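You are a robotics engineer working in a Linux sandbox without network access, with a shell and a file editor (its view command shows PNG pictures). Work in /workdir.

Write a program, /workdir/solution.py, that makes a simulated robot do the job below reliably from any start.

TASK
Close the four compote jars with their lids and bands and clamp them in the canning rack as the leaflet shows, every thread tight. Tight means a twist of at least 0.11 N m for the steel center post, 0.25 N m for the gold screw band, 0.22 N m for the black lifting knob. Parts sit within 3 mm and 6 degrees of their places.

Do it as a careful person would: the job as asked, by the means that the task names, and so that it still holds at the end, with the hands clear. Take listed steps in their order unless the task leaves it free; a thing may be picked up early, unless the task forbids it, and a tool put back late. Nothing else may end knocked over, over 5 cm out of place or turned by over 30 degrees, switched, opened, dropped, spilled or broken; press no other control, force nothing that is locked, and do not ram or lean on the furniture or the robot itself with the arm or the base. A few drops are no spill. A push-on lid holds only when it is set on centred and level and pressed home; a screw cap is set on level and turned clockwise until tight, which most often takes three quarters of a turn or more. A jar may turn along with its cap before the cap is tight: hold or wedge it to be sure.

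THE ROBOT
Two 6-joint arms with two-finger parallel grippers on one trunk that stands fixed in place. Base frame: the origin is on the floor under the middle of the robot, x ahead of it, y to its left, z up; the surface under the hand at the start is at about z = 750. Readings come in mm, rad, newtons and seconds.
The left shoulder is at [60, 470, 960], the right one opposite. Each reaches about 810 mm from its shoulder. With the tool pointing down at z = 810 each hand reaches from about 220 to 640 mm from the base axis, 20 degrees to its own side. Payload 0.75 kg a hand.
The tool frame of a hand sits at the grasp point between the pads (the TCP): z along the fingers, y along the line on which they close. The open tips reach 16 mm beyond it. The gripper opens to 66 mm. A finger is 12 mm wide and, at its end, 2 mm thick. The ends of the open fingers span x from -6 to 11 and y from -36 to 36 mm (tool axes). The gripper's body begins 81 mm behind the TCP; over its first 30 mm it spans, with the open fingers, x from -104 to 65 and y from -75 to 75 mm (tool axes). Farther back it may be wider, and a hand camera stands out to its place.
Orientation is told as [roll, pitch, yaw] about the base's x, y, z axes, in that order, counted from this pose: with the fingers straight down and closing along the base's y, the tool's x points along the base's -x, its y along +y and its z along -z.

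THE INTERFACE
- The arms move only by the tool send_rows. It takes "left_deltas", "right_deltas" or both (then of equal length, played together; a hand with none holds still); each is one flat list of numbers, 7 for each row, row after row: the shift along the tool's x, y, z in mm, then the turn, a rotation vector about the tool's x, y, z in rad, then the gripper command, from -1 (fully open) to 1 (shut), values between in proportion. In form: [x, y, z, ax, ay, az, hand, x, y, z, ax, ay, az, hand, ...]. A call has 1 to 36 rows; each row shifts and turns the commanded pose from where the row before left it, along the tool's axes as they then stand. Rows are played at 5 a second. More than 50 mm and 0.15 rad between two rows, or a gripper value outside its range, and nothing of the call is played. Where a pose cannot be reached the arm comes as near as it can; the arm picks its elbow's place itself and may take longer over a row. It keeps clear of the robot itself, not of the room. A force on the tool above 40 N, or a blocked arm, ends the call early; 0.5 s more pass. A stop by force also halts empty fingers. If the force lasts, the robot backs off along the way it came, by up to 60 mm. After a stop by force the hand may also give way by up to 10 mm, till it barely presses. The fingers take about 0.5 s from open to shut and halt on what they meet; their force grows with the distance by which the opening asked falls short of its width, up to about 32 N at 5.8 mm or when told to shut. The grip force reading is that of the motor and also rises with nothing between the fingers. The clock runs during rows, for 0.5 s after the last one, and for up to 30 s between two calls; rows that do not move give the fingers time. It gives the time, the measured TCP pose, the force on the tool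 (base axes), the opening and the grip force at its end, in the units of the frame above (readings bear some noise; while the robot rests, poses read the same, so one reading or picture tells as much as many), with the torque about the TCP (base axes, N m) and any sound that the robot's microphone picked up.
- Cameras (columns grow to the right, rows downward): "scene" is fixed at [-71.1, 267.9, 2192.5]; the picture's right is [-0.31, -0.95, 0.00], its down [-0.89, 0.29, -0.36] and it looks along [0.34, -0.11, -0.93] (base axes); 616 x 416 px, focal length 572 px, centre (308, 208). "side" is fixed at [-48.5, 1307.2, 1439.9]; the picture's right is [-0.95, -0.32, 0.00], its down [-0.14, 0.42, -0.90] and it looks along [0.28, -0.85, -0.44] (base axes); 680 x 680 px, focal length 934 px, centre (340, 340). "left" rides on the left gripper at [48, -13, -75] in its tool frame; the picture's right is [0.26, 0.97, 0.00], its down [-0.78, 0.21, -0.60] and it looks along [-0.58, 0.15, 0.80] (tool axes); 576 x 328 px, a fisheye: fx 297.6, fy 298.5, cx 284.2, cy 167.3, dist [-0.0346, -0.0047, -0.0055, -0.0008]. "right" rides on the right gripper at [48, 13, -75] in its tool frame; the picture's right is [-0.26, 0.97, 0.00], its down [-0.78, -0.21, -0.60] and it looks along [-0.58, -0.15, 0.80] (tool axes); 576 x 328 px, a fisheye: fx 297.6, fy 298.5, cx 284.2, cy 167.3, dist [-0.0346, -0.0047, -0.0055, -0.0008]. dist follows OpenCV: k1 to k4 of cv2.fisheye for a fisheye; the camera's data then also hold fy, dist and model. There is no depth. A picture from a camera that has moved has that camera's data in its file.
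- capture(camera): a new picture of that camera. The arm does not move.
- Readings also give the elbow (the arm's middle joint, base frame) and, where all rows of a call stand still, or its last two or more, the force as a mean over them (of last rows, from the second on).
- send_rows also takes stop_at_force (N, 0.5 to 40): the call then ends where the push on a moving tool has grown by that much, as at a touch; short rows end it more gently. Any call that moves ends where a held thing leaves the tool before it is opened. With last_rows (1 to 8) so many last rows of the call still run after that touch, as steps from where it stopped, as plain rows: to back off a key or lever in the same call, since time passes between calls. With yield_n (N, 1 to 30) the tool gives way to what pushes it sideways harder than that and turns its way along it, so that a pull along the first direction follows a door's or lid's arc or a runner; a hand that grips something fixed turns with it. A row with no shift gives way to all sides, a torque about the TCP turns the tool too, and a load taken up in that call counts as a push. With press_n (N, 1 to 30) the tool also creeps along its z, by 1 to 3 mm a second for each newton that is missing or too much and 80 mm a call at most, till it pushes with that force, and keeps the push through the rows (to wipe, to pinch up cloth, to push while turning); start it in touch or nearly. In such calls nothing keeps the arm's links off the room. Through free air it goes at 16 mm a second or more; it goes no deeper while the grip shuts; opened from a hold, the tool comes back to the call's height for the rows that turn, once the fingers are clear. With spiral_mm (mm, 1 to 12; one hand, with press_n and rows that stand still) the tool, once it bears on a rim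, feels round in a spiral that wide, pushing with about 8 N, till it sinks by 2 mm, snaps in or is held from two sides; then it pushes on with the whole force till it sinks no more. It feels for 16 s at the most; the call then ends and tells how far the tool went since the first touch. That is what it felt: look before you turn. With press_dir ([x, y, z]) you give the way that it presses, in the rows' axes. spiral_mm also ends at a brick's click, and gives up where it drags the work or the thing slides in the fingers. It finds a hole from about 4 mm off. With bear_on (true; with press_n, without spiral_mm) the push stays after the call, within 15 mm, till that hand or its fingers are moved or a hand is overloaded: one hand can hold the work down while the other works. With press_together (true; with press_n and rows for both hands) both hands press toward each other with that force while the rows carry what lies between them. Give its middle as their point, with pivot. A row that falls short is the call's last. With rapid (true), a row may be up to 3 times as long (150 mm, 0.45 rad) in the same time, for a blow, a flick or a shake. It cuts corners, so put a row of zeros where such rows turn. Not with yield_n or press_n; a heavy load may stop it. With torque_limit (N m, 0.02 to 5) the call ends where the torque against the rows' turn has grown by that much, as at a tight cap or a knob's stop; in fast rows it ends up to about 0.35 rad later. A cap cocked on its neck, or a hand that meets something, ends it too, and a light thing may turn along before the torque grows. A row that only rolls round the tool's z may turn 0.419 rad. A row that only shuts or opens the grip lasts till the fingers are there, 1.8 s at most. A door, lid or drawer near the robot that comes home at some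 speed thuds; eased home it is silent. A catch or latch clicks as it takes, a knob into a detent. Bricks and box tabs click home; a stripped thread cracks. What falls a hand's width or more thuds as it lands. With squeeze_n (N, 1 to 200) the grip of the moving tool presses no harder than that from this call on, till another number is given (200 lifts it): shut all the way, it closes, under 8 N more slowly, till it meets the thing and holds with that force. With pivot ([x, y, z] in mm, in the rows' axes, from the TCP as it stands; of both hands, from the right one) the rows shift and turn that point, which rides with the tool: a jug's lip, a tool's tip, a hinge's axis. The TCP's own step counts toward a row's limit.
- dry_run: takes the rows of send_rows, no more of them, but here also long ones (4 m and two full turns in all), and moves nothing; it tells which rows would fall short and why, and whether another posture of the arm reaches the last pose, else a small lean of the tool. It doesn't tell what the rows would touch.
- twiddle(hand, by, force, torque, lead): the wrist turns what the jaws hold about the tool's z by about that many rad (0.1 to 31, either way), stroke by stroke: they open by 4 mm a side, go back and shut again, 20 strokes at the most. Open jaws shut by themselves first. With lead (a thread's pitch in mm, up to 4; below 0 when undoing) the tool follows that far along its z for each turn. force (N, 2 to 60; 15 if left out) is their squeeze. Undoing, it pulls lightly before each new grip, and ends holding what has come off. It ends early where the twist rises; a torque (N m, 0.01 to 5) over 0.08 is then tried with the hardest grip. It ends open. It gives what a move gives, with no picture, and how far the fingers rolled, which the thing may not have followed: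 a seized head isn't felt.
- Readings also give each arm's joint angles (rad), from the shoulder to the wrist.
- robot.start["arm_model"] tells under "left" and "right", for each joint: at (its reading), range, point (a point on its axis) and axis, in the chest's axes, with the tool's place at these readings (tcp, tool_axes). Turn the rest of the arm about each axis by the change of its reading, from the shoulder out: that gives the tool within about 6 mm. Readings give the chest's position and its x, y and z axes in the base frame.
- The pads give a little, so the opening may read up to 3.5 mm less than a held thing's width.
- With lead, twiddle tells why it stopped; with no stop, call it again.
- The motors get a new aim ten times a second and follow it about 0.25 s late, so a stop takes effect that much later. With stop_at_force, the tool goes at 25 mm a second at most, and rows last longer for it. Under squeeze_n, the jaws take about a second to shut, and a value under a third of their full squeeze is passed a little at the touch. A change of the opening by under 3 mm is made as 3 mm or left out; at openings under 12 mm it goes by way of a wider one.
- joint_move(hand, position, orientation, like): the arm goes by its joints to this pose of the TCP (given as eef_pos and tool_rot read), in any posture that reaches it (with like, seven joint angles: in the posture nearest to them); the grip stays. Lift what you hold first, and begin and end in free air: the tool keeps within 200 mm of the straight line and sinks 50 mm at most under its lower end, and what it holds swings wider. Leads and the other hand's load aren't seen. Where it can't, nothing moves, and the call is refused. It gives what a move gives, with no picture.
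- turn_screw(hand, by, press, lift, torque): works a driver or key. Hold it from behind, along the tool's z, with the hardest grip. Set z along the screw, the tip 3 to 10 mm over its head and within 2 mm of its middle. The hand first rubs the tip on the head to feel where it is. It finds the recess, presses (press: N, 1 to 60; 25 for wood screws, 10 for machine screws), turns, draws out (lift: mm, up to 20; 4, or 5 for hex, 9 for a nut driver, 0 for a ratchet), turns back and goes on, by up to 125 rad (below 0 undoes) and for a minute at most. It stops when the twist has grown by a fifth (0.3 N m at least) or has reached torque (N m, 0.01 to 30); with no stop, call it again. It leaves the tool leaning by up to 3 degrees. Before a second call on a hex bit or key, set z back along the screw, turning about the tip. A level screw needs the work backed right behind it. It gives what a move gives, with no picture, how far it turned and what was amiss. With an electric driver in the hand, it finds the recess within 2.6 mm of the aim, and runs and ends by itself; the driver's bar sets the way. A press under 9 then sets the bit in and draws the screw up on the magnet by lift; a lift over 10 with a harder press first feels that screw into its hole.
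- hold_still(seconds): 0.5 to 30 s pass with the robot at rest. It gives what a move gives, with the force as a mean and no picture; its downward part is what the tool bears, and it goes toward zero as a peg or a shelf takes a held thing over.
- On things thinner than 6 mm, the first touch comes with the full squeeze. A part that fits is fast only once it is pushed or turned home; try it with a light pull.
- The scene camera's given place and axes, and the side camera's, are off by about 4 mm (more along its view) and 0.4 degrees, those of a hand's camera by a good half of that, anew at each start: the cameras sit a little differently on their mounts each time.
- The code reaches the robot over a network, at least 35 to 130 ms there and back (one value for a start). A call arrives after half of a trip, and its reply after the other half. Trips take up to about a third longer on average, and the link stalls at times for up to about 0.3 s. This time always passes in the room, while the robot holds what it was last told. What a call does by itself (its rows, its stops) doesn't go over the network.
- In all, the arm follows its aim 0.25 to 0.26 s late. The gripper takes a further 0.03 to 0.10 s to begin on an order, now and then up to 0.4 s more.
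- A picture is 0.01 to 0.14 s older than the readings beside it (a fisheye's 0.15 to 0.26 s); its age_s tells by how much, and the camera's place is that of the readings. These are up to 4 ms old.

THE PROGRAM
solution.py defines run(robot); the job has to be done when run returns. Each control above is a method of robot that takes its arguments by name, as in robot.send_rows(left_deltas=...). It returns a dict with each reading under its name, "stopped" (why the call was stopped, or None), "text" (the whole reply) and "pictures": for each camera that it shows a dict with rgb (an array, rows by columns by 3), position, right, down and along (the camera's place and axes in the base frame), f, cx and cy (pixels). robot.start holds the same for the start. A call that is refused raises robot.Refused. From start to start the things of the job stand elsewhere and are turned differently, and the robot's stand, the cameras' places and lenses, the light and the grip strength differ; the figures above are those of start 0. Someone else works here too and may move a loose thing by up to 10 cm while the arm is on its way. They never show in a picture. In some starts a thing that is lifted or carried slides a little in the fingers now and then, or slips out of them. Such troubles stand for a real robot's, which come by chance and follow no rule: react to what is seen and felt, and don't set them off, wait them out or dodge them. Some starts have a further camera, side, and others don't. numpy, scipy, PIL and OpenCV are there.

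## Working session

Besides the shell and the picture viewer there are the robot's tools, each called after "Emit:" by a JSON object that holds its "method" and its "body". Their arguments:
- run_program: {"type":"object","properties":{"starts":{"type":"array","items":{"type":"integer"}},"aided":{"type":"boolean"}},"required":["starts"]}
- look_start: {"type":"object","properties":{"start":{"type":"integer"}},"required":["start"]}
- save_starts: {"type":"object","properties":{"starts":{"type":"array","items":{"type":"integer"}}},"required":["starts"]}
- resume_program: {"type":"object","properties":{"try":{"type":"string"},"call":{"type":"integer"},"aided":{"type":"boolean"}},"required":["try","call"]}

Start 0 reads:
time_s: 0.0
left_eef_pos: [355.6, 219.0, 1040.0]
left_tool_rot: [0.009, 0.011, -0.002]
left_force: [0.0, -0.6, 0.1]
left_moment: [-0.02, 0.0, 0.02]
left_finger_gap: 65.9
left_finger_force: 0.0
left_joint angles: [0.703, 0.106, 0.0, 1.506, 0.002, 1.545, 0.702]
left_elbow: [129.1, 410.9, 1252.0]
right_eef_pos: [342.4, -82.5, 973.7]
right_tool_rot: [-0.014, 0.007, 0.003]
right_force: [0.1, -0.7, -0.2]
right_moment: [0.03, -0.01, -0.03]
right_finger_gap: 65.9
right_finger_force: 0.1
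right_joint angles: [0.942, 0.449, 0.0, 1.225, -0.002, 1.482, 0.939]
right_elbow: [168.0, -321.1, 1203.8]
chest position: [-0.0, 0.2, 960.0]
chest axes: [[1.0, 0.0, 0.0], [0.0, 1.0, 0.0], [0.0, 0.0, 1.0]]
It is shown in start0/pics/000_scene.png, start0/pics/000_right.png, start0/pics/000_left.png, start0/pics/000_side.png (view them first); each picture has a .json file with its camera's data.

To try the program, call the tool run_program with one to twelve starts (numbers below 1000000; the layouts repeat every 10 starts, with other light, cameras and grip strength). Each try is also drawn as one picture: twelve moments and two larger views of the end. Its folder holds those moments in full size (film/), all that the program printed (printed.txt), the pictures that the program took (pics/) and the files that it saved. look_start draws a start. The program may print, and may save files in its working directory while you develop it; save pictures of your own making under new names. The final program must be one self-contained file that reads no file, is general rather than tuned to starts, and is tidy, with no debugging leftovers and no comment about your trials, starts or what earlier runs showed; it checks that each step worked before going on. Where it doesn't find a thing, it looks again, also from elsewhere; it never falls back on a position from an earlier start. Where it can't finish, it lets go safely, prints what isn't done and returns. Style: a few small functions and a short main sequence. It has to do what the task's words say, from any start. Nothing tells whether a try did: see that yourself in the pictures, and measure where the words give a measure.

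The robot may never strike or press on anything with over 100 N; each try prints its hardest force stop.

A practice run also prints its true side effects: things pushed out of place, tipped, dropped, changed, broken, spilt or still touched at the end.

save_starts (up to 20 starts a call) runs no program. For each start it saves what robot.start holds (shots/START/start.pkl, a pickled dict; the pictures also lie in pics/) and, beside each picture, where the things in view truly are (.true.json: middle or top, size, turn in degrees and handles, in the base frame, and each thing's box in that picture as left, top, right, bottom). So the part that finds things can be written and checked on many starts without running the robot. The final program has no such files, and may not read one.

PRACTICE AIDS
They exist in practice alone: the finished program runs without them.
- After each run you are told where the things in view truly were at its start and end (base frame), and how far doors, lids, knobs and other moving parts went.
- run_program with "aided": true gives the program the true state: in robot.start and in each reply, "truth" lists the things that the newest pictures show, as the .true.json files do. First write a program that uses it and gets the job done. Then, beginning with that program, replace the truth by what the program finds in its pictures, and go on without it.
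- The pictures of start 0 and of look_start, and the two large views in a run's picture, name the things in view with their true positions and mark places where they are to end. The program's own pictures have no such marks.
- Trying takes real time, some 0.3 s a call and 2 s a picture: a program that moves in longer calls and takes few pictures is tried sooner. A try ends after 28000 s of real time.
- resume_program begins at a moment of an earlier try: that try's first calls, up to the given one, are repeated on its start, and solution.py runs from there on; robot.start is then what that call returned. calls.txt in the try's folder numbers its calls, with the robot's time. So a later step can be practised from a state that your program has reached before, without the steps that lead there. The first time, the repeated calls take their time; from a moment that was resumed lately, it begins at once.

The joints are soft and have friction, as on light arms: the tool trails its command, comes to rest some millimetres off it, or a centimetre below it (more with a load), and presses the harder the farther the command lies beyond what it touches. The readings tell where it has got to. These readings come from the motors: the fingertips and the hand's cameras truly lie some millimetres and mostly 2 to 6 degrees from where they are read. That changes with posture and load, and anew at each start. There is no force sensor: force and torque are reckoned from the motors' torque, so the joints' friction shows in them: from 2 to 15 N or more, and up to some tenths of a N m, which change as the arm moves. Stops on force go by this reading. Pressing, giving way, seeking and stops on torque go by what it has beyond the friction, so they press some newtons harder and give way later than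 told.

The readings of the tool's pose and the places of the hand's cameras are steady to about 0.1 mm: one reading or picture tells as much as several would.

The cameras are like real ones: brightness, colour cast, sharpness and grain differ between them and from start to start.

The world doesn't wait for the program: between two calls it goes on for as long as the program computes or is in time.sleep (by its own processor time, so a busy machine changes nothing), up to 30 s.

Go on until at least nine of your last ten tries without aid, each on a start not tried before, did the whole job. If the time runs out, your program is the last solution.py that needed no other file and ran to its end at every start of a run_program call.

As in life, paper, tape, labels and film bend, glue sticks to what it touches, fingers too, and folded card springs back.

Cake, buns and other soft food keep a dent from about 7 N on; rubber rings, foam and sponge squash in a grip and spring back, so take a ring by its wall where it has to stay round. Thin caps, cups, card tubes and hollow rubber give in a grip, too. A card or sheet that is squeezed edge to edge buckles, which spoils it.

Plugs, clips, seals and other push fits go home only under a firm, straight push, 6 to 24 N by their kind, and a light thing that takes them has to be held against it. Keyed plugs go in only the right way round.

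```bash
cd /workdir; ls -laR . | head -50; for f in start0/pics/*.json; do echo $f; cat $f; echo; done; nproc; free -g; python3 -V; pip list 2>/dev/null
```

```text
.:
total 16
drwxr-xr-x  4 agent agent 4096 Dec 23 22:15 .
drwxr-xr-x 22 root  root  4096 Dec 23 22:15 ..
drwxr-xr-x  2 agent agent 4096 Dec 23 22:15 pics
drwxr-xr-x  3 agent agent 4096 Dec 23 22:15 start0

./pics:
total 8
drwxr-xr-x 2 agent agent 4096 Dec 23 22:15 .
drwxr-xr-x 4 agent agent 4096 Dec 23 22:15 ..

./start0:
total 12
drwxr-xr-x 3 agent agent 4096 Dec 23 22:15 .
drwxr-xr-x 4 agent agent 4096 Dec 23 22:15 ..
drwxr-xr-x 2 agent agent 4096 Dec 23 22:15 pics

./start0/pics:
total 1624
drwxr-xr-x 2 agent agent   4096 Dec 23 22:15 .
drwxr-xr-x 3 agent agent   4096 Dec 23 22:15 ..
-rw-r--r-- 1 agent agent    273 Jan  1  1970 000_left.json
-rw-r--r-- 1 agent agent 259144 Jan  1  1970 000_left.png
-rw-r--r-- 1 agent agent    276 Jan  1  1970 000_right.json
-rw-r--r-- 1 agent agent 277437 Jan  1  1970 000_right.png
-rw-r--r-- 1 agent agent    197 Jan  1  1970 000_scene.json
-rw-r--r-- 1 agent agent 422841 Jan  1  1970 000_scene.png
-rw-r--r-- 1 agent agent    194 Jan  1  1970 000_side.json
-rw-r--r-- 1 agent agent 668026 Jan  1  1970 000_side.png
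start0/pics/000_left.json
{"position": [308.2, 205.0, 1115.4], "right": [-0.2545, 0.967, 0.011], "down": [0.7823, 0.1992, 0.5903], "along": [0.5686, 0.1588, -0.8072], "f": 297.6, "cx": 284.2, "cy": 167.3, "fy": 298.5, "dist": [-0.0346, -0.0047, -0.0055, -0.0008], "model": "fisheye", "age_s": 0.175}
start0/pics/000_right.json
{"position": [295.0, -69.0, 1049.1], "right": [0.2534, 0.9673, -0.0141], "down": [0.7797, -0.1955, 0.5947], "along": [0.5725, -0.1617, -0.8038], "f": 297.6, "cx": 284.2, "cy": 167.3, "fy": 298.5, "dist": [-0.0346, -0.0047, -0.0055, -0.0008], "model": "fisheye", "age_s": 0.21}
start0/pics/000_scene.json
{"position": [-71.1, 267.9, 2192.5], "right": [-0.3113, -0.9503, 0.0], "down": [-0.8868, 0.2905, -0.3596], "along": [0.3417, -0.1119, -0.9331], "f": 571.5, "cx": 308.0, "cy": 208.0, "age_s": 0.068}
start0/pics/000_side.json
{"position": [-48.5, 1307.2, 1439.9], "right": [-0.9481, -0.318, 0.0], "down": [-0.1412, 0.421, -0.896], "along": [0.2849, -0.8495, -0.444], "f": 934.1, "cx": 340.0, "cy": 340.0, "age_s": 0.101}
2
               total        used        free      shared  buff/cache   available
Mem:               3           0           3           0           0           3
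Swap:              0           0           0
Python 3.13.15
```

View /workdir/start0/pics/000_scene.png

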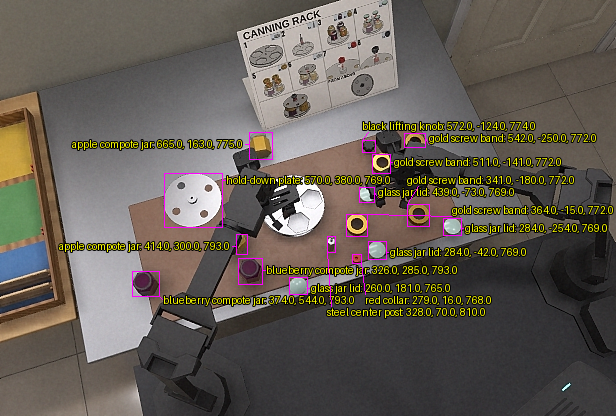

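View /workdir/start0/pics/000_right.png

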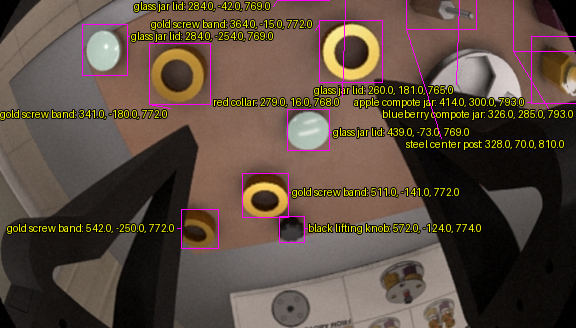

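View /workdir/start0/pics/000_left.png

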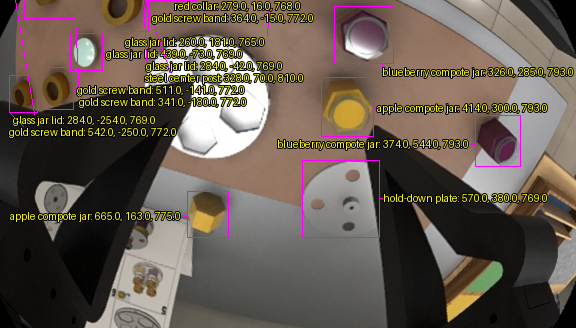

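View /workdir/start0/pics/000_side.png

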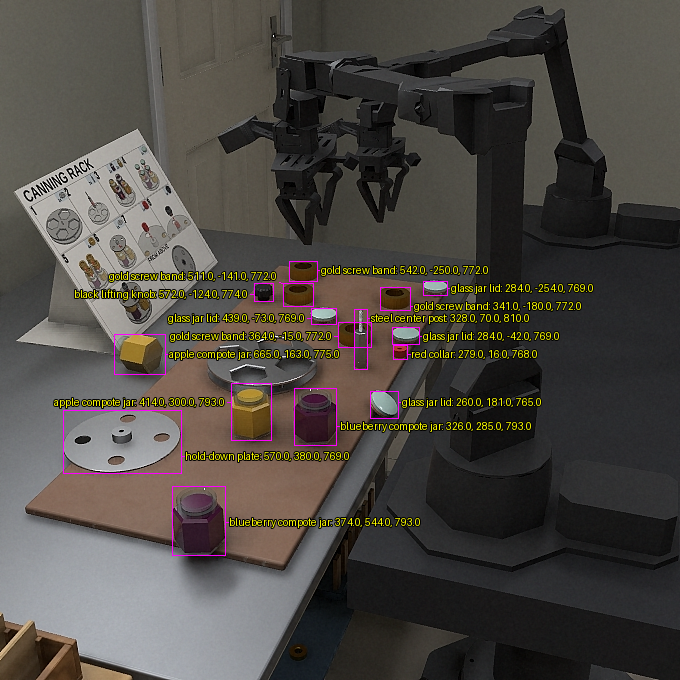

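Emit:
{"method": "save_starts", "body": {"starts": [0,1,2,3,4,5,6,7,8,9,10,11,12,13,14,15,16,17,18,19]}}

```text
shots/0: start.pkl, pics/000_scene.true.json, pics/000_right.true.json, pics/000_left.true.json, pics/000_side.true.json
shots/1: start.pkl, pics/000_scene.true.json, pics/000_right.true.json, pics/000_left.true.json, pics/000_side.true.json
shots/2: start.pkl, pics/000_scene.true.json, pics/000_right.true.json, pics/000_left.true.json, pics/000_side.true.json
shots/3: start.pkl, pics/000_scene.true.json, pics/000_right.true.json, pics/000_left.true.json, pics/000_side.true.json
shots/4: start.pkl, pics/000_scene.true.json, pics/000_right.true.json, pics/000_left.true.json, pics/000_side.true.json
shots/5: start.pkl, pics/000_scene.true.json, pics/000_right.true.json, pics/000_left.true.json, pics/000_side.true.json
shots/6: start.pkl, pics/000_scene.true.json, pics/000_right.true.json, pics/000_left.true.json, pics/000_side.true.json
shots/7: start.pkl, pics/000_scene.true.json, pics/000_right.true.json, pics/000_left.true.json, pics/000_side.true.json
shots/8: start.pkl, pics/000_scene.true.json, pics/000_right.true.json, pics/000_left.true.json, pics/000_side.true.json
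shots/9: start.pkl, pics/000_scene.true.json, pics/000_right.true.json, pics/000_left.true.json, pics/000_side.true.json
shots/10: start.pkl, pics/000_scene.true.json, pics/000_right.true.json, pics/000_left.true.json, pics/000_side.true.json
shots/11: start.pkl, pics/000_scene.true.json, pics/000_right.true.json, pics/000_left.true.json, pics/000_side.true.json
shots/12: start.pkl, pics/000_scene.true.json, pics/000_right.true.json, pics/000_left.true.json, pics/000_side.true.json
shots/13: start.pkl, pics/000_scene.true.json, pics/000_right.true.json, pics/000_left.true.json, pics/000_side.true.json
shots/14: start.pkl, pics/000_scene.true.json, pics/000_right.true.json, pics/000_left.true.json, pics/000_side.true.json
shots/15: start.pkl, pics/000_scene.true.json, pics/000_right.true.json, pics/000_left.true.json, pics/000_side.true.json
shots/16: start.pkl, pics/000_scene.true.json, pics/000_right.true.json, pics/000_left.true.json, pics/000_side.true.json
shots/17: start.pkl, pics/000_scene.true.json, pics/000_right.true.json, pics/000_left.true.json, pics/000_side.true.json
shots/18: start.pkl, pics/000_scene.true.json, pics/000_right.true.json, pics/000_left.true.json, pics/000_side.true.json
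shots/19: start.pkl, pics/000_scene.true.json, pics/000_right.true.json, pics/000_left.true.json, pics/000_side.true.json
```

```bash
cd /workdir; python3 -c "
import numpy, scipy, cv2, PIL
print(numpy.__version__, scipy.__version__, cv2.__version__, PIL.__version__)"; python3 -c "import sklearn" ; python3 -c "import torch"; python3 -c "import matplotlib"; python3 -c "import mujoco"; which gcc g++ cc clang; ls /workdir /workdir/shots /workdir/shots/0 /workdir/shots/0/pics
```

```text
2.3.5 1.16.1 4.12.0 12.3.0
/workdir:
pics
shots
start0

/workdir/shots:
0
1
10
11
12
13
14
15
16
17
18
19
2
3
4
5
6
7
8
9

/workdir/shots/0:
pics
start.pkl

/workdir/shots/0/pics:
000_left.json
000_left.png
000_left.true.json
000_right.json
000_right.png
000_right.true.json
000_scene.json
000_scene.png
000_scene.true.json
000_side.json
000_side.png
000_side.true.jsonTraceback (most recent call last):
  File "<string>", line 1, in <module>
    import sklearn
ModuleNotFoundError: No module named 'sklearn'
Traceback (most recent call last):
  File "<string>", line 1, in <module>
    import torch
ModuleNotFoundError: No module named 'torch'
Traceback (most recent call last):
  File "<string>", line 1, in <module>
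    import matplotlib
ModuleNotFoundError: No module named 'matplotlib'
which: no gcc in (/usr/local/sbin:/usr/local/bin:/usr/sbin:/usr/bin:/sbin:/bin)
which: no g++ in (/usr/local/sbin:/usr/local/bin:/usr/sbin:/usr/bin:/sbin:/bin)
which: no cc in (/usr/local/sbin:/usr/local/bin:/usr/sbin:/usr/bin:/sbin:/bin)
which: no clang in (/usr/local/sbin:/usr/local/bin:/usr/sbin:/usr/bin:/sbin:/bin)
```

```bash
cd /workdir; cat shots/0/pics/000_scene.true.json; echo; cat shots/0/pics/000_side.true.json; python3 -c "
import pickle
s=pickle.load(open('shots/0/start.pkl','rb'))
for k,v in s.items():
    if k=='pictures':
        for c,p in v.items(): print(c,{a:(b if a!='rgb' else b.shape) for a,b in p.items()})
    else: print(k,':',v)
"
```

```text
{"time_s": 0.0, "things": [{"name": "apple compote jar", "centre": [665.0, 163.0, 775.0], "size": [50.0, 58.0, 62.0], "yaw": -96.0, "tilt": 90, "foot_top_z": [737.0, 813.0], "box": [249, 132, 272, 159]}, {"name": "glass jar lid", "centre": [439.0, -73.0, 769.0], "size": [44.0, 44.0, 14.0], "yaw": 128.0, "tilt": 0, "foot_top_z": [762.0, 776.0], "box": [359, 187, 374, 202]}, {"name": "blueberry compote jar", "centre": [374.0, 544.0, 793.0], "size": [50.0, 58.0, 62.0], "yaw": -70.0, "tilt": 0, "foot_top_z": [762.0, 824.0], "box": [132, 271, 159, 296]}, {"name": "glass jar lid", "centre": [260.0, 181.0, 765.0], "size": [44.0, 44.0, 14.0], "yaw": -81.0, "tilt": 35, "foot_top_z": [744.0, 785.0], "box": [289, 277, 307, 294]}, {"name": "apple compote jar", "centre": [414.0, 300.0, 793.0], "size": [50.0, 58.0, 62.0], "yaw": 28.0, "tilt": 0, "foot_top_z": [762.0, 824.0], "box": [236, 234, 247, 254]}, {"name": "glass jar lid", "centre": [284.0, -42.0, 769.0], "size": [44.0, 44.0, 14.0], "yaw": 140.0, "tilt": 0, "foot_top_z": [762.0, 776.0], "box":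 [368, 241, 386, 259]}, {"name": "blueberry compote jar", "centre": [326.0, 285.0, 793.0], "size": [50.0, 58.0, 62.0], "yaw": 56.0, "tilt": 0, "foot_top_z": [762.0, 824.0], "box": [238, 258, 262, 284]}, {"name": "glass jar lid", "centre": [284.0, -254.0, 769.0], "size": [44.0, 44.0, 14.0], "yaw": 3.0, "tilt": 0, "foot_top_z": [762.0, 776.0], "box": [443, 218, 461, 235]}, {"name": "hold-down plate", "centre": [570.0, 380.0, 769.0], "size": [156.0, 156.0, 15.0], "yaw": 67.0, "tilt": 0, "foot_top_z": [762.0, 777.0], "box": [164, 173, 222, 227]}, {"name": "red collar", "centre": [279.0, 16.0, 768.0], "size": [22.0, 22.0, 13.0], "yaw": 108.0, "tilt": 0, "foot_top_z": [762.0, 775.0], "box": [352, 254, 361, 263]}, {"name": "steel center post", "centre": [328.0, 70.0, 810.0], "size": [21.0, 18.0, 96.0], "yaw": -90.0, "tilt": 0, "foot_top_z": [762.0, 858.0], "box": [327, 236, 335, 252]}, {"name": "gold screw band", "centre": [511.0, -141.0, 772.0], "size": [54.0, 54.0, 21.0], "yaw": 88.0, "tilt": 0, "foot_top_z": [762.0, 783.0], "box": [372, 154, 390, 173]}, {"name": "gold screw band", "centre": [542.0, -250.0, 772.0], "size": [54.0, 54.0, 21.0], "yaw": -64.0, "tilt": 0, "foot_top_z": [762.0, 783.0], "box": [404, 133, 425, 147]}, {"name": "gold screw band", "centre": [364.0, -15.0, 772.0], "size": [54.0, 54.0, 21.0], "yaw": -99.0, "tilt": 0, "foot_top_z": [762.0, 783.0], "box": [346, 214, 367, 236]}, {"name": "gold screw band", "centre": [341.0, -180.0, 772.0], "size": [54.0, 54.0, 21.0], "yaw": 64.0, "tilt": 0, "foot_top_z": [762.0, 783.0], "box": [407, 204, 429, 226]}, {"name": "black lifting knob", "centre": [572.0, -124.0, 774.0], "size": [34.0, 34.0, 25.0], "yaw": 73.0, "tilt": 0, "foot_top_z": [762.0, 787.0], "box": [362, 140, 375, 152]}]}
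{"time_s": 0.0, "things": [{"name": "apple compote jar", "centre": [665.0, 163.0, 775.0], "size": [50.0, 58.0, 62.0], "yaw": -96.0, "tilt": 90, "foot_top_z": [737.0, 813.0], "box": [114, 334, 165, 374]}, {"name": "glass jar lid", "centre": [439.0, -73.0, 769.0], "size": [44.0, 44.0, 14.0], "yaw": 128.0, "tilt": 0, "foot_top_z": [762.0, 776.0], "box": [311, 308, 336, 324]}, {"name": "blueberry compote jar", "centre": [374.0, 544.0, 793.0], "size": [50.0, 58.0, 62.0], "yaw": -70.0, "tilt": 0, "foot_top_z": [762.0, 824.0], "box": [172, 486, 225, 555]}, {"name": "glass jar lid", "centre": [260.0, 181.0, 765.0], "size": [44.0, 44.0, 14.0], "yaw": -81.0, "tilt": 35, "foot_top_z": [744.0, 785.0], "box": [370, 391, 398, 418]}, {"name": "apple compote jar", "centre": [414.0, 300.0, 793.0], "size": [50.0, 58.0, 62.0], "yaw": 28.0, "tilt": 0, "foot_top_z": [762.0, 824.0], "box": [231, 383, 271, 440]}, {"name": "glass jar lid", "centre": [284.0, -42.0, 769.0], "size": [44.0, 44.0, 14.0], "yaw": 140.0, "tilt": 0, "foot_top_z": [762.0, 776.0], "box": [392, 327, 419, 344]}, {"name": "blueberry compote jar", "centre": [326.0, 285.0, 793.0], "size": [50.0, 58.0, 62.0], "yaw": 56.0, "tilt": 0, "foot_top_z": [762.0, 824.0], "box": [294, 388, 336, 445]}, {"name": "glass jar lid", "centre": [284.0, -254.0, 769.0], "size": [44.0, 44.0, 14.0], "yaw": 3.0, "tilt": 0, "foot_top_z": [762.0, 776.0], "box": [423, 281, 447, 295]}, {"name": "hold-down plate", "centre": [570.0, 380.0, 769.0], "size": [156.0, 156.0, 15.0], "yaw": 67.0, "tilt": 0, "foot_top_z": [762.0, 777.0], "box": [63, 410, 181, 473]}, {"name": "red collar", "centre": [279.0, 16.0, 768.0], "size": [22.0, 22.0, 13.0], "yaw": 108.0, "tilt": 0, "foot_top_z": [762.0, 775.0], "box": [393, 345, 407, 359]}, {"name": "steel center post", "centre":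 [328.0, 70.0, 810.0], "size": [21.0, 18.0, 96.0], "yaw": -90.0, "tilt": 0, "foot_top_z": [762.0, 858.0], "box": [354, 309, 367, 369]}, {"name": "gold screw band", "centre": [511.0, -141.0, 772.0], "size": [54.0, 54.0, 21.0], "yaw": 88.0, "tilt": 0, "foot_top_z": [762.0, 783.0], "box": [283, 283, 313, 306]}, {"name": "gold screw band", "centre": [542.0, -250.0, 772.0], "size": [54.0, 54.0, 21.0], "yaw": -64.0, "tilt": 0, "foot_top_z": [762.0, 783.0], "box": [289, 261, 317, 281]}, {"name": "gold screw band", "centre": [364.0, -15.0, 772.0], "size": [54.0, 54.0, 21.0], "yaw": -99.0, "tilt": 0, "foot_top_z": [762.0, 783.0], "box": [338, 322, 371, 347]}, {"name": "gold screw band", "centre": [341.0, -180.0, 772.0], "size": [54.0, 54.0, 21.0], "yaw": 64.0, "tilt": 0, "foot_top_z": [762.0, 783.0], "box": [380, 287, 410, 310]}, {"name": "black lifting knob", "centre": [572.0, -124.0, 774.0], "size": [34.0, 34.0, 25.0], "yaw": 73.0, "tilt": 0, "foot_top_z": [762.0, 787.0], "box": [254, 283, 273, 301]}]}stopped : None
text : time_s: 0.0
left_eef_pos: [355.6, 219.0, 1040.0]
left_tool_rot: [0.009, 0.011, -0.002]
left_force: [0.0, -0.6, 0.1]
left_moment: [-0.02, 0.0, 0.02]
left_finger_gap: 65.9
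left_finger_force: 0.0
left_joint angles: [0.703, 0.106, 0.0, 1.506, 0.002, 1.545, 0.702]
left_elbow: [129.1, 410.9, 1252.0]
right_eef_pos: [342.4, -82.5, 973.7]
right_tool_rot: [-0.014, 0.007, 0.003]
right_force: [0.1, -0.7, -0.2]
right_moment: [0.03, -0.01, -0.03]
right_finger_gap: 65.9
right_finger_force: 0.1
right_joint angles: [0.942, 0.449, 0.0, 1.225, -0.002, 1.482, 0.939]
right_elbow: [168.0, -321.1, 1203.8]
chest position: [-0.0, 0.2, 960.0]
chest axes: [[1.0, 0.0, 0.0], [0.0, 1.0, 0.0], [0.0, 0.0, 1.0]]
time_s : 0.0
left_eef_pos : [355.6, 219.0, 1040.0]
left_tool_rot : [0.009, 0.011, -0.002]
left_force : [0.0, -0.6, 0.1]
left_moment : [-0.02, 0.0, 0.02]
left_finger_gap : 65.9
left_finger_force : 0.0
left_joint angles : [0.703, 0.106, 0.0, 1.506, 0.002, 1.545, 0.702]
left_elbow : [129.1, 410.9, 1252.0]
right_eef_pos : [342.4, -82.5, 973.7]
right_tool_rot : [-0.014, 0.007, 0.003]
right_force : [0.1, -0.7, -0.2]
right_moment : [0.03, -0.01, -0.03]
right_finger_gap : 65.9
right_finger_force : 0.1
right_joint angles : [0.942, 0.449, 0.0, 1.225, -0.002, 1.482, 0.939]
right_elbow : [168.0, -321.1, 1203.8]
chest position : [-0.0, 0.2, 960.0]
chest axes : [[1.0, 0.0, 0.0], [0.0, 1.0, 0.0], [0.0, 0.0, 1.0]]
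scene {'position': array([ -71.1,  267.9, 2192.5]), 'right': array([-0.3113, -0.9503,  0.    ]), 'down': array([-0.8868,  0.2905, -0.3596]), 'along': array([ 0.3417, -0.1119, -0.9331]), 'f': 571.5, 'cx': 308.0, 'cy': 208.0, 'age_s': 0.068, 'rgb': (416, 616, 3)}
right {'position': array([ 295. ,  -69. , 1049.1]), 'right': array([ 0.2534,  0.9673, -0.0141]), 'down': array([ 0.7797, -0.1955,  0.5947]), 'along': array([ 0.5725, -0.1617, -0.8038]), 'f': 297.6, 'cx': 284.2, 'cy': 167.3, 'fy': 298.5, 'dist': array([-0.0346, -0.0047, -0.0055, -0.0008]), 'model': 'fisheye', 'age_s': 0.21, 'rgb': (328, 576, 3)}
left {'position': array([ 308.2,  205. , 1115.4]), 'right': array([-0.2545,  0.967 ,  0.011 ]), 'down': array([0.7823, 0.1992, 0.5903]), 'along': array([ 0.5686,  0.1588, -0.8072]), 'f': 297.6, 'cx': 284.2, 'cy': 167.3, 'fy': 298.5, 'dist': array([-0.0346, -0.0047, -0.0055, -0.0008]), 'model': 'fisheye', 'age_s': 0.175, 'rgb': (328, 576, 3)}
side {'position': array([ -48.5, 1307.2, 1439.9]), 'right': array([-0.9481, -0.318 ,  0.    ]), 'down': array([-0.1412,  0.421 , -0.896 ]), 'along': array([ 0.2849, -0.8495, -0.444 ]), 'f': 934.1, 'cx': 340.0, 'cy': 340.0, 'age_s': 0.101, 'rgb': (680, 680, 3)}
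arm_model : {'left': {'at': [0.70337, 0.10577, 0.0, 1.50604, 0.00122, 1.54409, 0.7011], 'range': [[-3.05433, 3.05433], [-1.81514, 1.22173], [0.0, 0.0], [0.03491, 3.10669], [-3.05433, 3.05433], [-1.8326, 2.19911], [-3.05433, 3.05433]], 'point': [[60.0, 470.0, -48.0], [60.0, 470.0, 0.0], [60.0, 470.0, 0.0], [129.3, 411.2, 292.0], [281.7, 282.0, 283.9], [357.9, 217.3, 279.8], [356.7, 218.2, 175.0]], 'axis': [[0.0, 0.0, -1.0], [0.6468, 0.7626, 0.0], [0.0, 0.0, 0.0], [0.6468, 0.7626, 0.0], [-0.762, 0.6463, 0.0409], [0.6468, 0.7627, -0.0012], [0.0116, -0.0082, 0.9999]], 'slides': [False, False, False, False, False, False, False], 'tcp': [355.7, 219.0, 80.0], 'tool_axes': [[-0.9999, 0.0014, 0.0108], [0.0015, 1.0, 0.0082], [-0.0108, 0.0082, -0.9999]]}, 'right': {'at': [0.94213, 0.44855, 0.0, 1.22574, -0.00227, 1.48196, 0.93864], 'range': [[-3.05433, 3.05433], [-1.81514, 1.22173], [0.0, 0.0], [0.03491, 3.10669], [-3.05433, 3.05433], [-1.8326, 2.19911], [-3.05433, 3.05433]], 'point': [[60.0, -470.0, -48.1], [60.0, -470.0, 0.0], [60.0, -470.0, 0.0], [168.1, -321.4, 244.5], [285.1, -160.5, 223.8], [343.6, -80.0, 213.5], [342.8, -81.4, 108.7]], 'axis': [[0.0, 0.0, 1.0], [-0.8088, 0.5881, 0.0], [0.0, 0.0, 0.0], [-0.8088, 0.5881, 0.0], [0.585, 0.8044, -0.1034], [-0.8089, 0.5879, -0.0022], [-0.0069, -0.0132, -0.9999]], 'slides': [False, False, False, False, False, False, False], 'tcp': [342.3, -82.7, 13.7], 'tool_axes': [[-1.0, -0.0028, 0.0061], [-0.0029, 0.9999, -0.0132], [-0.0061, -0.0132, -0.9999]]}}
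```

View /workdir/shots/0/pics/000_scene.png

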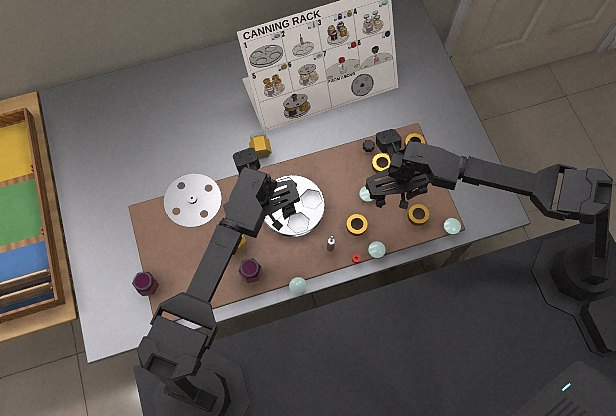

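```bash
cd /workdir; mkdir -p tmp; cat > tmp/summ.py <<'E'
import json,glob,pickle,os
import numpy as np
for s in range(20):
    th={}
    for f in glob.glob(f'shots/{s}/pics/*.true.json'):
        for t in json.load(open(f))['things']:
            th[(t['name'],tuple(t['centre']))]=t
    st=pickle.load(open(f'shots/{s}/start.pkl','rb'))
    print('START',s,list(st['pictures']),st['left_eef_pos'],st['right_eef_pos'],st['chest position'],st['chest axes'][0], st['arm_model']['left']['point'][1], st['pictures']['scene']['position'], st['pictures'].get('side',{}).get('position'))
    if s<11:
      for k in sorted(th):
        t=th[k]; print('   ',t['name'],t['centre'],t['yaw'],t['tilt'],t['size'] if s==0 or 'rack' in t['name'] else '')
E
python3 tmp/summ.py
python3 -c "
from PIL import Image
W=Image.new('RGB',(616*3,416*4))
for s in range(12):
    W.paste(Image.open(f'shots/{s}/pics/000_scene.png'),((s%3)*616,(s//3)*416))
W.save('tmp/m.png')"
```

```text
START 0 ['scene', 'right', 'left', 'side'] [355.6, 219.0, 1040.0] [342.4, -82.5, 973.7] [-0.0, 0.2, 960.0] [1.0, 0.0, 0.0] [60.0, 470.0, 0.0] [ -71.1  267.9 2192.5] [ -48.5 1307.2 1439.9]
    apple compote jar [414.0, 300.0, 793.0] 28.0 0 [50.0, 58.0, 62.0]
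    apple compote jar [665.0, 163.0, 775.0] -96.0 90 [50.0, 58.0, 62.0]
    black lifting knob [572.0, -124.0, 774.0] 73.0 0 [34.0, 34.0, 25.0]
    blueberry compote jar [326.0, 285.0, 793.0] 56.0 0 [50.0, 58.0, 62.0]
    blueberry compote jar [374.0, 544.0, 793.0] -70.0 0 [50.0, 58.0, 62.0]
    glass jar lid [260.0, 181.0, 765.0] -81.0 35 [44.0, 44.0, 14.0]
    glass jar lid [284.0, -254.0, 769.0] 3.0 0 [44.0, 44.0, 14.0]
    glass jar lid [284.0, -42.0, 769.0] 140.0 0 [44.0, 44.0, 14.0]
    glass jar lid [439.0, -73.0, 769.0] 128.0 0 [44.0, 44.0, 14.0]
    gold screw band [341.0, -180.0, 772.0] 64.0 0 [54.0, 54.0, 21.0]
    gold screw band [364.0, -15.0, 772.0] -99.0 0 [54.0, 54.0, 21.0]
    gold screw band [511.0, -141.0, 772.0] 88.0 0 [54.0, 54.0, 21.0]
    gold screw band [542.0, -250.0, 772.0] -64.0 0 [54.0, 54.0, 21.0]
    hold-down plate [570.0, 380.0, 769.0] 67.0 0 [156.0, 156.0, 15.0]
    red collar [279.0, 16.0, 768.0] 108.0 0 [22.0, 22.0, 13.0]
    steel center post [328.0, 70.0, 810.0] -90.0 0 [21.0, 18.0, 96.0]
START 1 ['scene', 'right', 'left', 'side'] [351.4, 225.8, 1038.5] [340.4, -92.4, 1030.3] [0.0, -0.0, 960.0] [1.0, 0.0, 0.0] [60.0, 470.0, 0.0] [  94.1  268.6 2224.3] [ 123.6  997.3 1267.9]
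    apple compote jar [282.0, 340.0, 793.0] 81.0 0 
    apple compote jar [291.0, 468.0, 793.0] 3.0 0 
    black lifting knob [427.0, -6.0, 774.0] 0.0 0 
    blueberry compote jar [297.0, 263.0, 793.0] 95.0 0 
    blueberry compote jar [540.0, 270.0, 793.0] -104.0 0 
    glass jar lid [260.0, 118.0, 765.0] -123.0 35 
    glass jar lid [296.0, -159.0, 769.0] -87.0 0 
    glass jar lid [502.0, -273.0, 769.0] 74.0 0 
    glass jar lid [542.0, -189.0, 769.0] -26.0 0 
    gold screw band [283.0, -304.0, 768.0] 0.0 17 
    gold screw band [363.0, -271.0, 772.0] 25.0 0 
    gold screw band [418.0, -176.0, 772.0] -90.0 0 
    gold screw band [421.0, -92.0, 772.0] -105.0 0 
    hold-down plate [521.0, 460.0, 769.0] -139.0 0 
    red collar [525.0, 12.0, 768.0] -18.0 0 
    steel center post [328.0, 70.0, 810.0] -90.0 0 
START 2 ['scene', 'right', 'left', 'side'] [350.4, 31.9, 972.5] [352.6, -327.0, 1004.1] [0.1, -0.3, 960.1] [1.0, 0.0, 0.0] [60.0, 470.0, 0.0] [ 218.1  122.9 1859.5] [ 146.2 -999.  1191.2]
    apple compote jar [357.0, 267.0, 793.0] -68.0 0 
    apple compote jar [470.0, 295.0, 793.0] -84.0 0 
    black lifting knob [566.0, -328.0, 774.0] -148.0 0 
    blueberry compote jar [340.0, -62.0, 793.0] -115.0 0 
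    blueberry compote jar [483.0, 42.0, 793.0] -164.0 0 
    glass jar lid [310.0, -366.0, 765.0] -1.0 35 
    glass jar lid [335.0, -253.0, 769.0] -20.0 0 
    glass jar lid [352.0, -491.0, 769.0] -148.0 0 
    glass jar lid [478.0, -250.0, 769.0] 145.0 0 
    gold screw band [419.0, -399.0, 772.0] 114.0 0 
    gold screw band [468.0, -504.0, 772.0] -90.0 0 
    gold screw band [564.0, -500.0, 772.0] 19.0 0 
    gold screw band [564.0, -409.0, 772.0] 40.0 0 
    hold-down plate [646.0, 172.0, 769.0] 4.0 0 
    red collar [397.0, -266.0, 768.0] -168.0 0 
    steel center post [378.0, -180.0, 810.0] -90.0 0 
START 3 ['scene', 'right', 'left', 'side'] [313.3, 163.1, 1059.8] [348.4, -47.6, 973.0] [0.0, 0.0, 960.0] [1.0, 0.0, 0.0] [60.0, 470.0, 0.0] [  48.7  220.4 2217.6] [  18.4 1298.7 1440.1]
    apple compote jar [371.0, 517.0, 793.0] -88.0 0 
    apple compote jar [481.0, 287.0, 793.0] 119.0 0 
    black lifting knob [582.0, -154.0, 774.0] -62.0 0 
    blueberry compote jar [322.0, 252.0, 793.0] 99.0 0 
    blueberry compote jar [655.0, 251.0, 781.0] 97.0 0 
    glass jar lid [270.0, 73.0, 769.0] 132.0 0 
    glass jar lid [331.0, -150.0, 769.0] 95.0 0 
    glass jar lid [342.0, -269.0, 769.0] 108.0 0 
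    glass jar lid [381.0, -39.0, 769.0] -1.0 0 
    gold screw band [272.0, -4.0, 772.0] -96.0 0 
    gold screw band [417.0, -134.0, 772.0] 107.0 0 
    gold screw band [457.0, -48.0, 772.0] -122.0 0 
    gold screw band [519.0, -271.0, 772.0] 15.0 0 
    hold-down plate [549.0, 453.0, 769.0] -57.0 0 
    red collar [258.0, 136.0, 762.0] 63.0 52 
    steel center post [328.0, 70.0, 810.0] -90.0 0 
START 4 ['scene', 'right', 'left', 'side'] [349.5, 45.2, 1007.8] [292.7, -198.4, 1102.3] [0.2, -0.1, 960.0] [1.0, 0.0, 0.0] [60.0, 470.0, 0.0] [ 355.5  151.4 1865. ] [ 166.2  848.4 1233.4]
    apple compote jar [333.0, 369.0, 793.0] -119.0 0 
    apple compote jar [488.0, 130.0, 793.0] -80.0 0 
    black lifting knob [611.0, -285.0, 774.0] 5.0 0 
    blueberry compote jar [377.0, 107.0, 793.0] -130.0 0 
    blueberry compote jar [428.0, 214.0, 793.0] -157.0 0 
    glass jar lid [307.0, -27.0, 764.0] 20.0 29 
    glass jar lid [309.0, -195.0, 765.0] 171.0 34 
    glass jar lid [347.0, -405.0, 769.0] 11.0 0 
    glass jar lid [461.0, -179.0, 769.0] 103.0 0 
    gold screw band [452.0, -274.0, 772.0] 17.0 0 
    gold screw band [455.0, -354.0, 772.0] 1.0 0 
    gold screw band [544.0, -257.0, 772.0] 161.0 0 
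    gold screw band [547.0, -388.0, 772.0] 146.0 0 
    hold-down plate [549.0, 342.0, 769.0] 90.0 0 
    red collar [308.0, -105.0, 762.0] -155.0 50 
    steel center post [378.0, -80.0, 810.0] -90.0 0 
START 5 ['scene', 'right', 'left', 'side'] [388.9, 353.4, 1098.9] [285.4, -38.1, 1054.1] [0.0, -0.1, 960.1] [1.0, 0.0, 0.0] [60.0, 470.0, 0.0] [  75.2  359.2 1812.3] [ 100.5 -759.1 1177.7]
    apple compote jar [326.0, 523.0, 793.0] 25.0 0 
    apple compote jar [597.0, 298.0, 793.0] -20.0 0 
    black lifting knob [272.0, -32.0, 774.0] -137.0 0 
    blueberry compote jar [294.0, 342.0, 793.0] 89.0 0 
    blueberry compote jar [428.0, 298.0, 793.0] 114.0 0 
    glass jar lid [259.0, 57.0, 765.0] 26.0 33 
    glass jar lid [260.0, 171.0, 765.0] -155.0 36 
    glass jar lid [323.0, -297.0, 765.0] 79.0 39 
    glass jar lid [545.0, -179.0, 769.0] 19.0 0 
    gold screw band [260.0, -100.0, 770.0] -1.0 22 
    gold screw band [451.0, -157.0, 772.0] -171.0 0 
    gold screw band [456.0, 0.0, 772.0] -102.0 0 
    gold screw band [514.0, -265.0, 772.0] 159.0 0 
    hold-down plate [499.0, 448.0, 769.0] -99.0 0 
    red collar [370.0, -38.0, 768.0] -124.0 0 
    steel center post [328.0, 70.0, 810.0] -90.0 0 
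START 6 ['scene', 'right', 'left', 'side'] [349.7, 34.8, 972.7] [416.6, -383.4, 1026.7] [-0.1, -0.1, 960.0] [1.0, 0.0, 0.0] [60.0, 470.0, 0.0] [  74.3  187.1 2170. ] [  -19.3 -1136.2  1338.3]
    apple compote jar [329.0, 104.0, 793.0] 117.0 0 
    apple compote jar [331.0, 416.0, 793.0] 149.0 0 
    black lifting knob [536.0, -298.0, 774.0] 31.0 0 
    blueberry compote jar [352.0, 316.0, 793.0] -66.0 0 
    blueberry compote jar [365.0, 231.0, 793.0] -164.0 0 
    glass jar lid [321.0, -189.0, 769.0] -91.0 0 
    glass jar lid [358.0, -362.0, 769.0] 23.0 0 
    glass jar lid [432.0, -189.0, 769.0] 165.0 0 
    glass jar lid [609.0, -308.0, 769.0] -102.0 0 
    gold screw band [480.0, -405.0, 768.0] 104.0 18 
    gold screw band [559.0, -212.0, 772.0] -100.0 0 
    gold screw band [564.0, -375.0, 772.0] 90.0 0 
    gold screw band [623.0, -98.0, 772.0] -96.0 0 
    hold-down plate [545.0, 254.0, 769.0] 113.0 0 
    red collar [359.0, -299.0, 768.0] -112.0 0 
    steel center post [378.0, -30.0, 810.0] -90.0 0 
START 7 ['scene', 'right', 'left', 'side'] [351.5, 12.5, 972.1] [375.6, -322.4, 1035.8] [0.2, -0.1, 960.0] [1.0, 0.0, 0.0] [60.0, 470.0, 0.0] [ 821.6 -168.9 2169.8] [  411.5 -1055.1  1078.1]
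    apple compote jar [319.0, -196.0, 793.0] -178.0 0 
    apple compote jar [320.0, 143.0, 793.0] -37.0 0 
    black lifting knob [580.0, -331.0, 774.0] 60.0 0 
    blueberry compote jar [410.0, 129.0, 793.0] -113.0 0 
    blueberry compote jar [492.0, 220.0, 793.0] -157.0 0 
    glass jar lid [350.0, -505.0, 769.0] 108.0 0 
    glass jar lid [360.0, -94.0, 769.0] 159.0 0 
    glass jar lid [440.0, 12.0, 769.0] 124.0 0 
    glass jar lid [536.0, -492.0, 769.0] 4.0 0 
    gold screw band [313.0, -312.0, 771.0] -89.0 26 
    gold screw band [466.0, -458.0, 772.0] -176.0 0 
    gold screw band [508.0, -279.0, 772.0] 163.0 0 
    gold screw band [592.0, -428.0, 772.0] -88.0 0 
    hold-down plate [651.0, 171.0, 769.0] -54.0 0 
    red collar [525.0, -347.0, 768.0] 13.0 0 
    steel center post [378.0, -180.0, 810.0] -90.0 0 
START 8 ['scene', 'right', 'left', 'side'] [347.3, 315.1, 1002.9] [352.4, -8.4, 972.2] [0.2, 0.1, 959.9] [1.0, 0.0004, 0.0] [60.0, 470.0, 0.0] [  49.9  472.3 2191.9] [ 413.6 -713.5 1226.7]
    apple compote jar [347.0, 202.0, 793.0] 36.0 0 
    apple compote jar [653.0, 405.0, 793.0] -156.0 0 
    black lifting knob [588.0, -178.0, 774.0] -61.0 0 
    blueberry compote jar [367.0, 391.0, 793.0] -142.0 0 
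    blueberry compote jar [526.0, 528.0, 793.0] -6.0 0 
    glass jar lid [312.0, -198.0, 766.0] -98.0 44 
    glass jar lid [325.0, -107.0, 769.0] -164.0 0 
    glass jar lid [595.0, -86.0, 769.0] -179.0 0 
    glass jar lid [626.0, 35.0, 769.0] -156.0 0 
    gold screw band [338.0, 50.0, 772.0] 96.0 0 
    gold screw band [414.0, -138.0, 772.0] 82.0 0 
    gold screw band [470.0, 10.0, 772.0] 9.0 0 
    gold screw band [516.0, -200.0, 772.0] 104.0 0 
    hold-down plate [381.0, 598.0, 769.0] 87.0 0 
    red collar [466.0, 332.0, 768.0] -144.0 0 
    steel center post [378.0, 120.0, 810.0] -90.0 0 
START 9 ['scene', 'right', 'left', 'side'] [275.1, 86.9, 1062.5] [366.7, -198.2, 1022.7] [0.1, -0.0, 959.8] [1.0, 0.0, 0.0] [60.0, 470.0, 0.0] [  -2.2  104.2 2173.2] [  38.1 -801.8 1322.4]
    apple compote jar [464.0, 112.0, 793.0] -64.0 0 
    apple compote jar [595.0, 117.0, 793.0] 44.0 0 
    black lifting knob [540.0, -453.0, 763.0] -95.0 5 
    blueberry compote jar [350.0, 240.0, 793.0] -84.0 0 
    blueberry compote jar [369.0, 334.0, 793.0] 113.0 0 
    glass jar lid [309.0, -52.0, 764.0] 122.0 32 
    glass jar lid [310.0, -344.0, 765.0] 51.0 36 
    glass jar lid [346.0, -226.0, 769.0] 91.0 0 
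    glass jar lid [623.0, -330.0, 769.0] -36.0 0 
    gold screw band [324.0, -448.0, 767.0] 93.0 16 
    gold screw band [427.0, -280.0, 772.0] -124.0 0 
    gold screw band [468.0, -170.0, 772.0] -90.0 0 
    gold screw band [574.0, -232.0, 772.0] -161.0 0 
    hold-down plate [593.0, 344.0, 769.0] 139.0 0 
    red collar [568.0, -144.0, 768.0] 114.0 0 
    steel center post [378.0, -80.0, 810.0] -90.0 0 
START 10 ['scene', 'right', 'left', 'side'] [376.2, 263.5, 1043.1] [343.9, -75.8, 1015.7] [0.1, 0.0, 960.2] [1.0, 0.0, 0.0] [60.0, 470.0, 0.0] [   5.5  343.4 2207.4] [  88.7 -742.3 1250.6]
    apple compote jar [414.0, 300.0, 793.0] 28.0 0 
    apple compote jar [665.0, 163.0, 775.0] -96.0 90 
    black lifting knob [572.0, -124.0, 774.0] 73.0 0 
    blueberry compote jar [326.0, 285.0, 793.0] 56.0 0 
    blueberry compote jar [374.0, 544.0, 793.0] -70.0 0 
    glass jar lid [260.0, 181.0, 765.0] -81.0 35 
    glass jar lid [284.0, -254.0, 769.0] 3.0 0 
    glass jar lid [284.0, -42.0, 769.0] 140.0 0 
    glass jar lid [439.0, -73.0, 769.0] 128.0 0 
    gold screw band [341.0, -180.0, 772.0] 64.0 0 
    gold screw band [364.0, -15.0, 772.0] -99.0 0 
    gold screw band [511.0, -141.0, 772.0] 88.0 0 
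    gold screw band [542.0, -250.0, 772.0] -64.0 0 
    hold-down plate [570.0, 380.0, 769.0] 67.0 0 
    red collar [279.0, 16.0, 768.0] 108.0 0 
    steel center post [328.0, 70.0, 810.0] -90.0 0 
START 11 ['scene', 'right', 'left', 'side'] [367.0, 198.8, 1041.1] [326.0, -134.7, 1032.3] [0.0, -0.0, 960.1] [1.0, 0.0, 0.0] [60.0, 470.0, 0.0] [  99.8  216.6 1867.4] [  36.2  970.2 1257.6]
START 12 ['scene', 'right', 'left', 'side'] [352.0, 12.5, 1003.3] [349.6, -337.0, 995.9] [-0.0, 0.1, 959.9] [1.0, 0.0, 0.0] [60.0, 470.0, 0.0] [ 117.9   99.9 2206.9] [  295.8 -1054.8  1097.9]
START 13 ['scene', 'right', 'left', 'side'] [338.0, 246.1, 1093.0] [278.1, -74.5, 1067.9] [-0.1, -0.1, 960.0] [1.0, 0.0, 0.0] [60.0, 470.0, 0.0] [  53.9  421.8 2188.1] [ -81.5 1264.2 1443.6]
START 14 ['scene', 'right', 'left', 'side'] [345.6, 65.4, 973.2] [348.1, -230.5, 1011.2] [0.1, 0.2, 960.0] [1.0, 0.0, 0.0] [60.0, 470.0, 0.0] [ 167.   334.8 2157.5] [ 312.6  848.6 1316. ]
START 15 ['scene', 'right', 'left', 'side'] [387.4, 349.6, 1004.1] [347.6, -55.1, 1020.5] [0.1, 0.2, 960.2] [1.0, 0.0, 0.0] [60.0, 470.0, 0.0] [ 432.5  204.8 1876.3] [  86.2 -768.9 1117.9]
START 16 ['scene', 'right', 'left', 'side'] [342.9, 79.2, 1022.2] [328.5, -257.6, 1063.0] [0.1, 0.0, 960.1] [1.0, 0.0, 0.0] [60.0, 470.0, 0.0] [  41.5  218.6 2155.5] [ 227.1  866.2 1260.8]
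START 17 ['scene', 'right', 'left', 'side'] [352.0, -6.4, 971.7] [360.1, -399.4, 1016.8] [0.0, -0.0, 960.1] [1.0, 0.0, 0.0] [60.0, 470.0, 0.0] [ 280.5 -430.2 1820.2] [  299.1 -1351.7  1321.8]
START 18 ['scene', 'right', 'left', 'side'] [352.3, 328.3, 1005.8] [350.0, -40.2, 972.9] [-0.1, -0.1, 960.0] [1.0, 0.0, 0.0] [60.0, 470.0, 0.0] [ 165.6 -132.9 2195.8] [  266.4 -1049.5  1287.8]
START 19 ['scene', 'right', 'left', 'side'] [332.9, 116.1, 1032.2] [332.5, -253.1, 1087.4] [-0.0, 0.2, 960.0] [1.0, 0.0004, 0.0] [60.0, 470.0, 0.0] [ 230.8  210.  1853.9] [ 307.6  893.6 1234.1]
```

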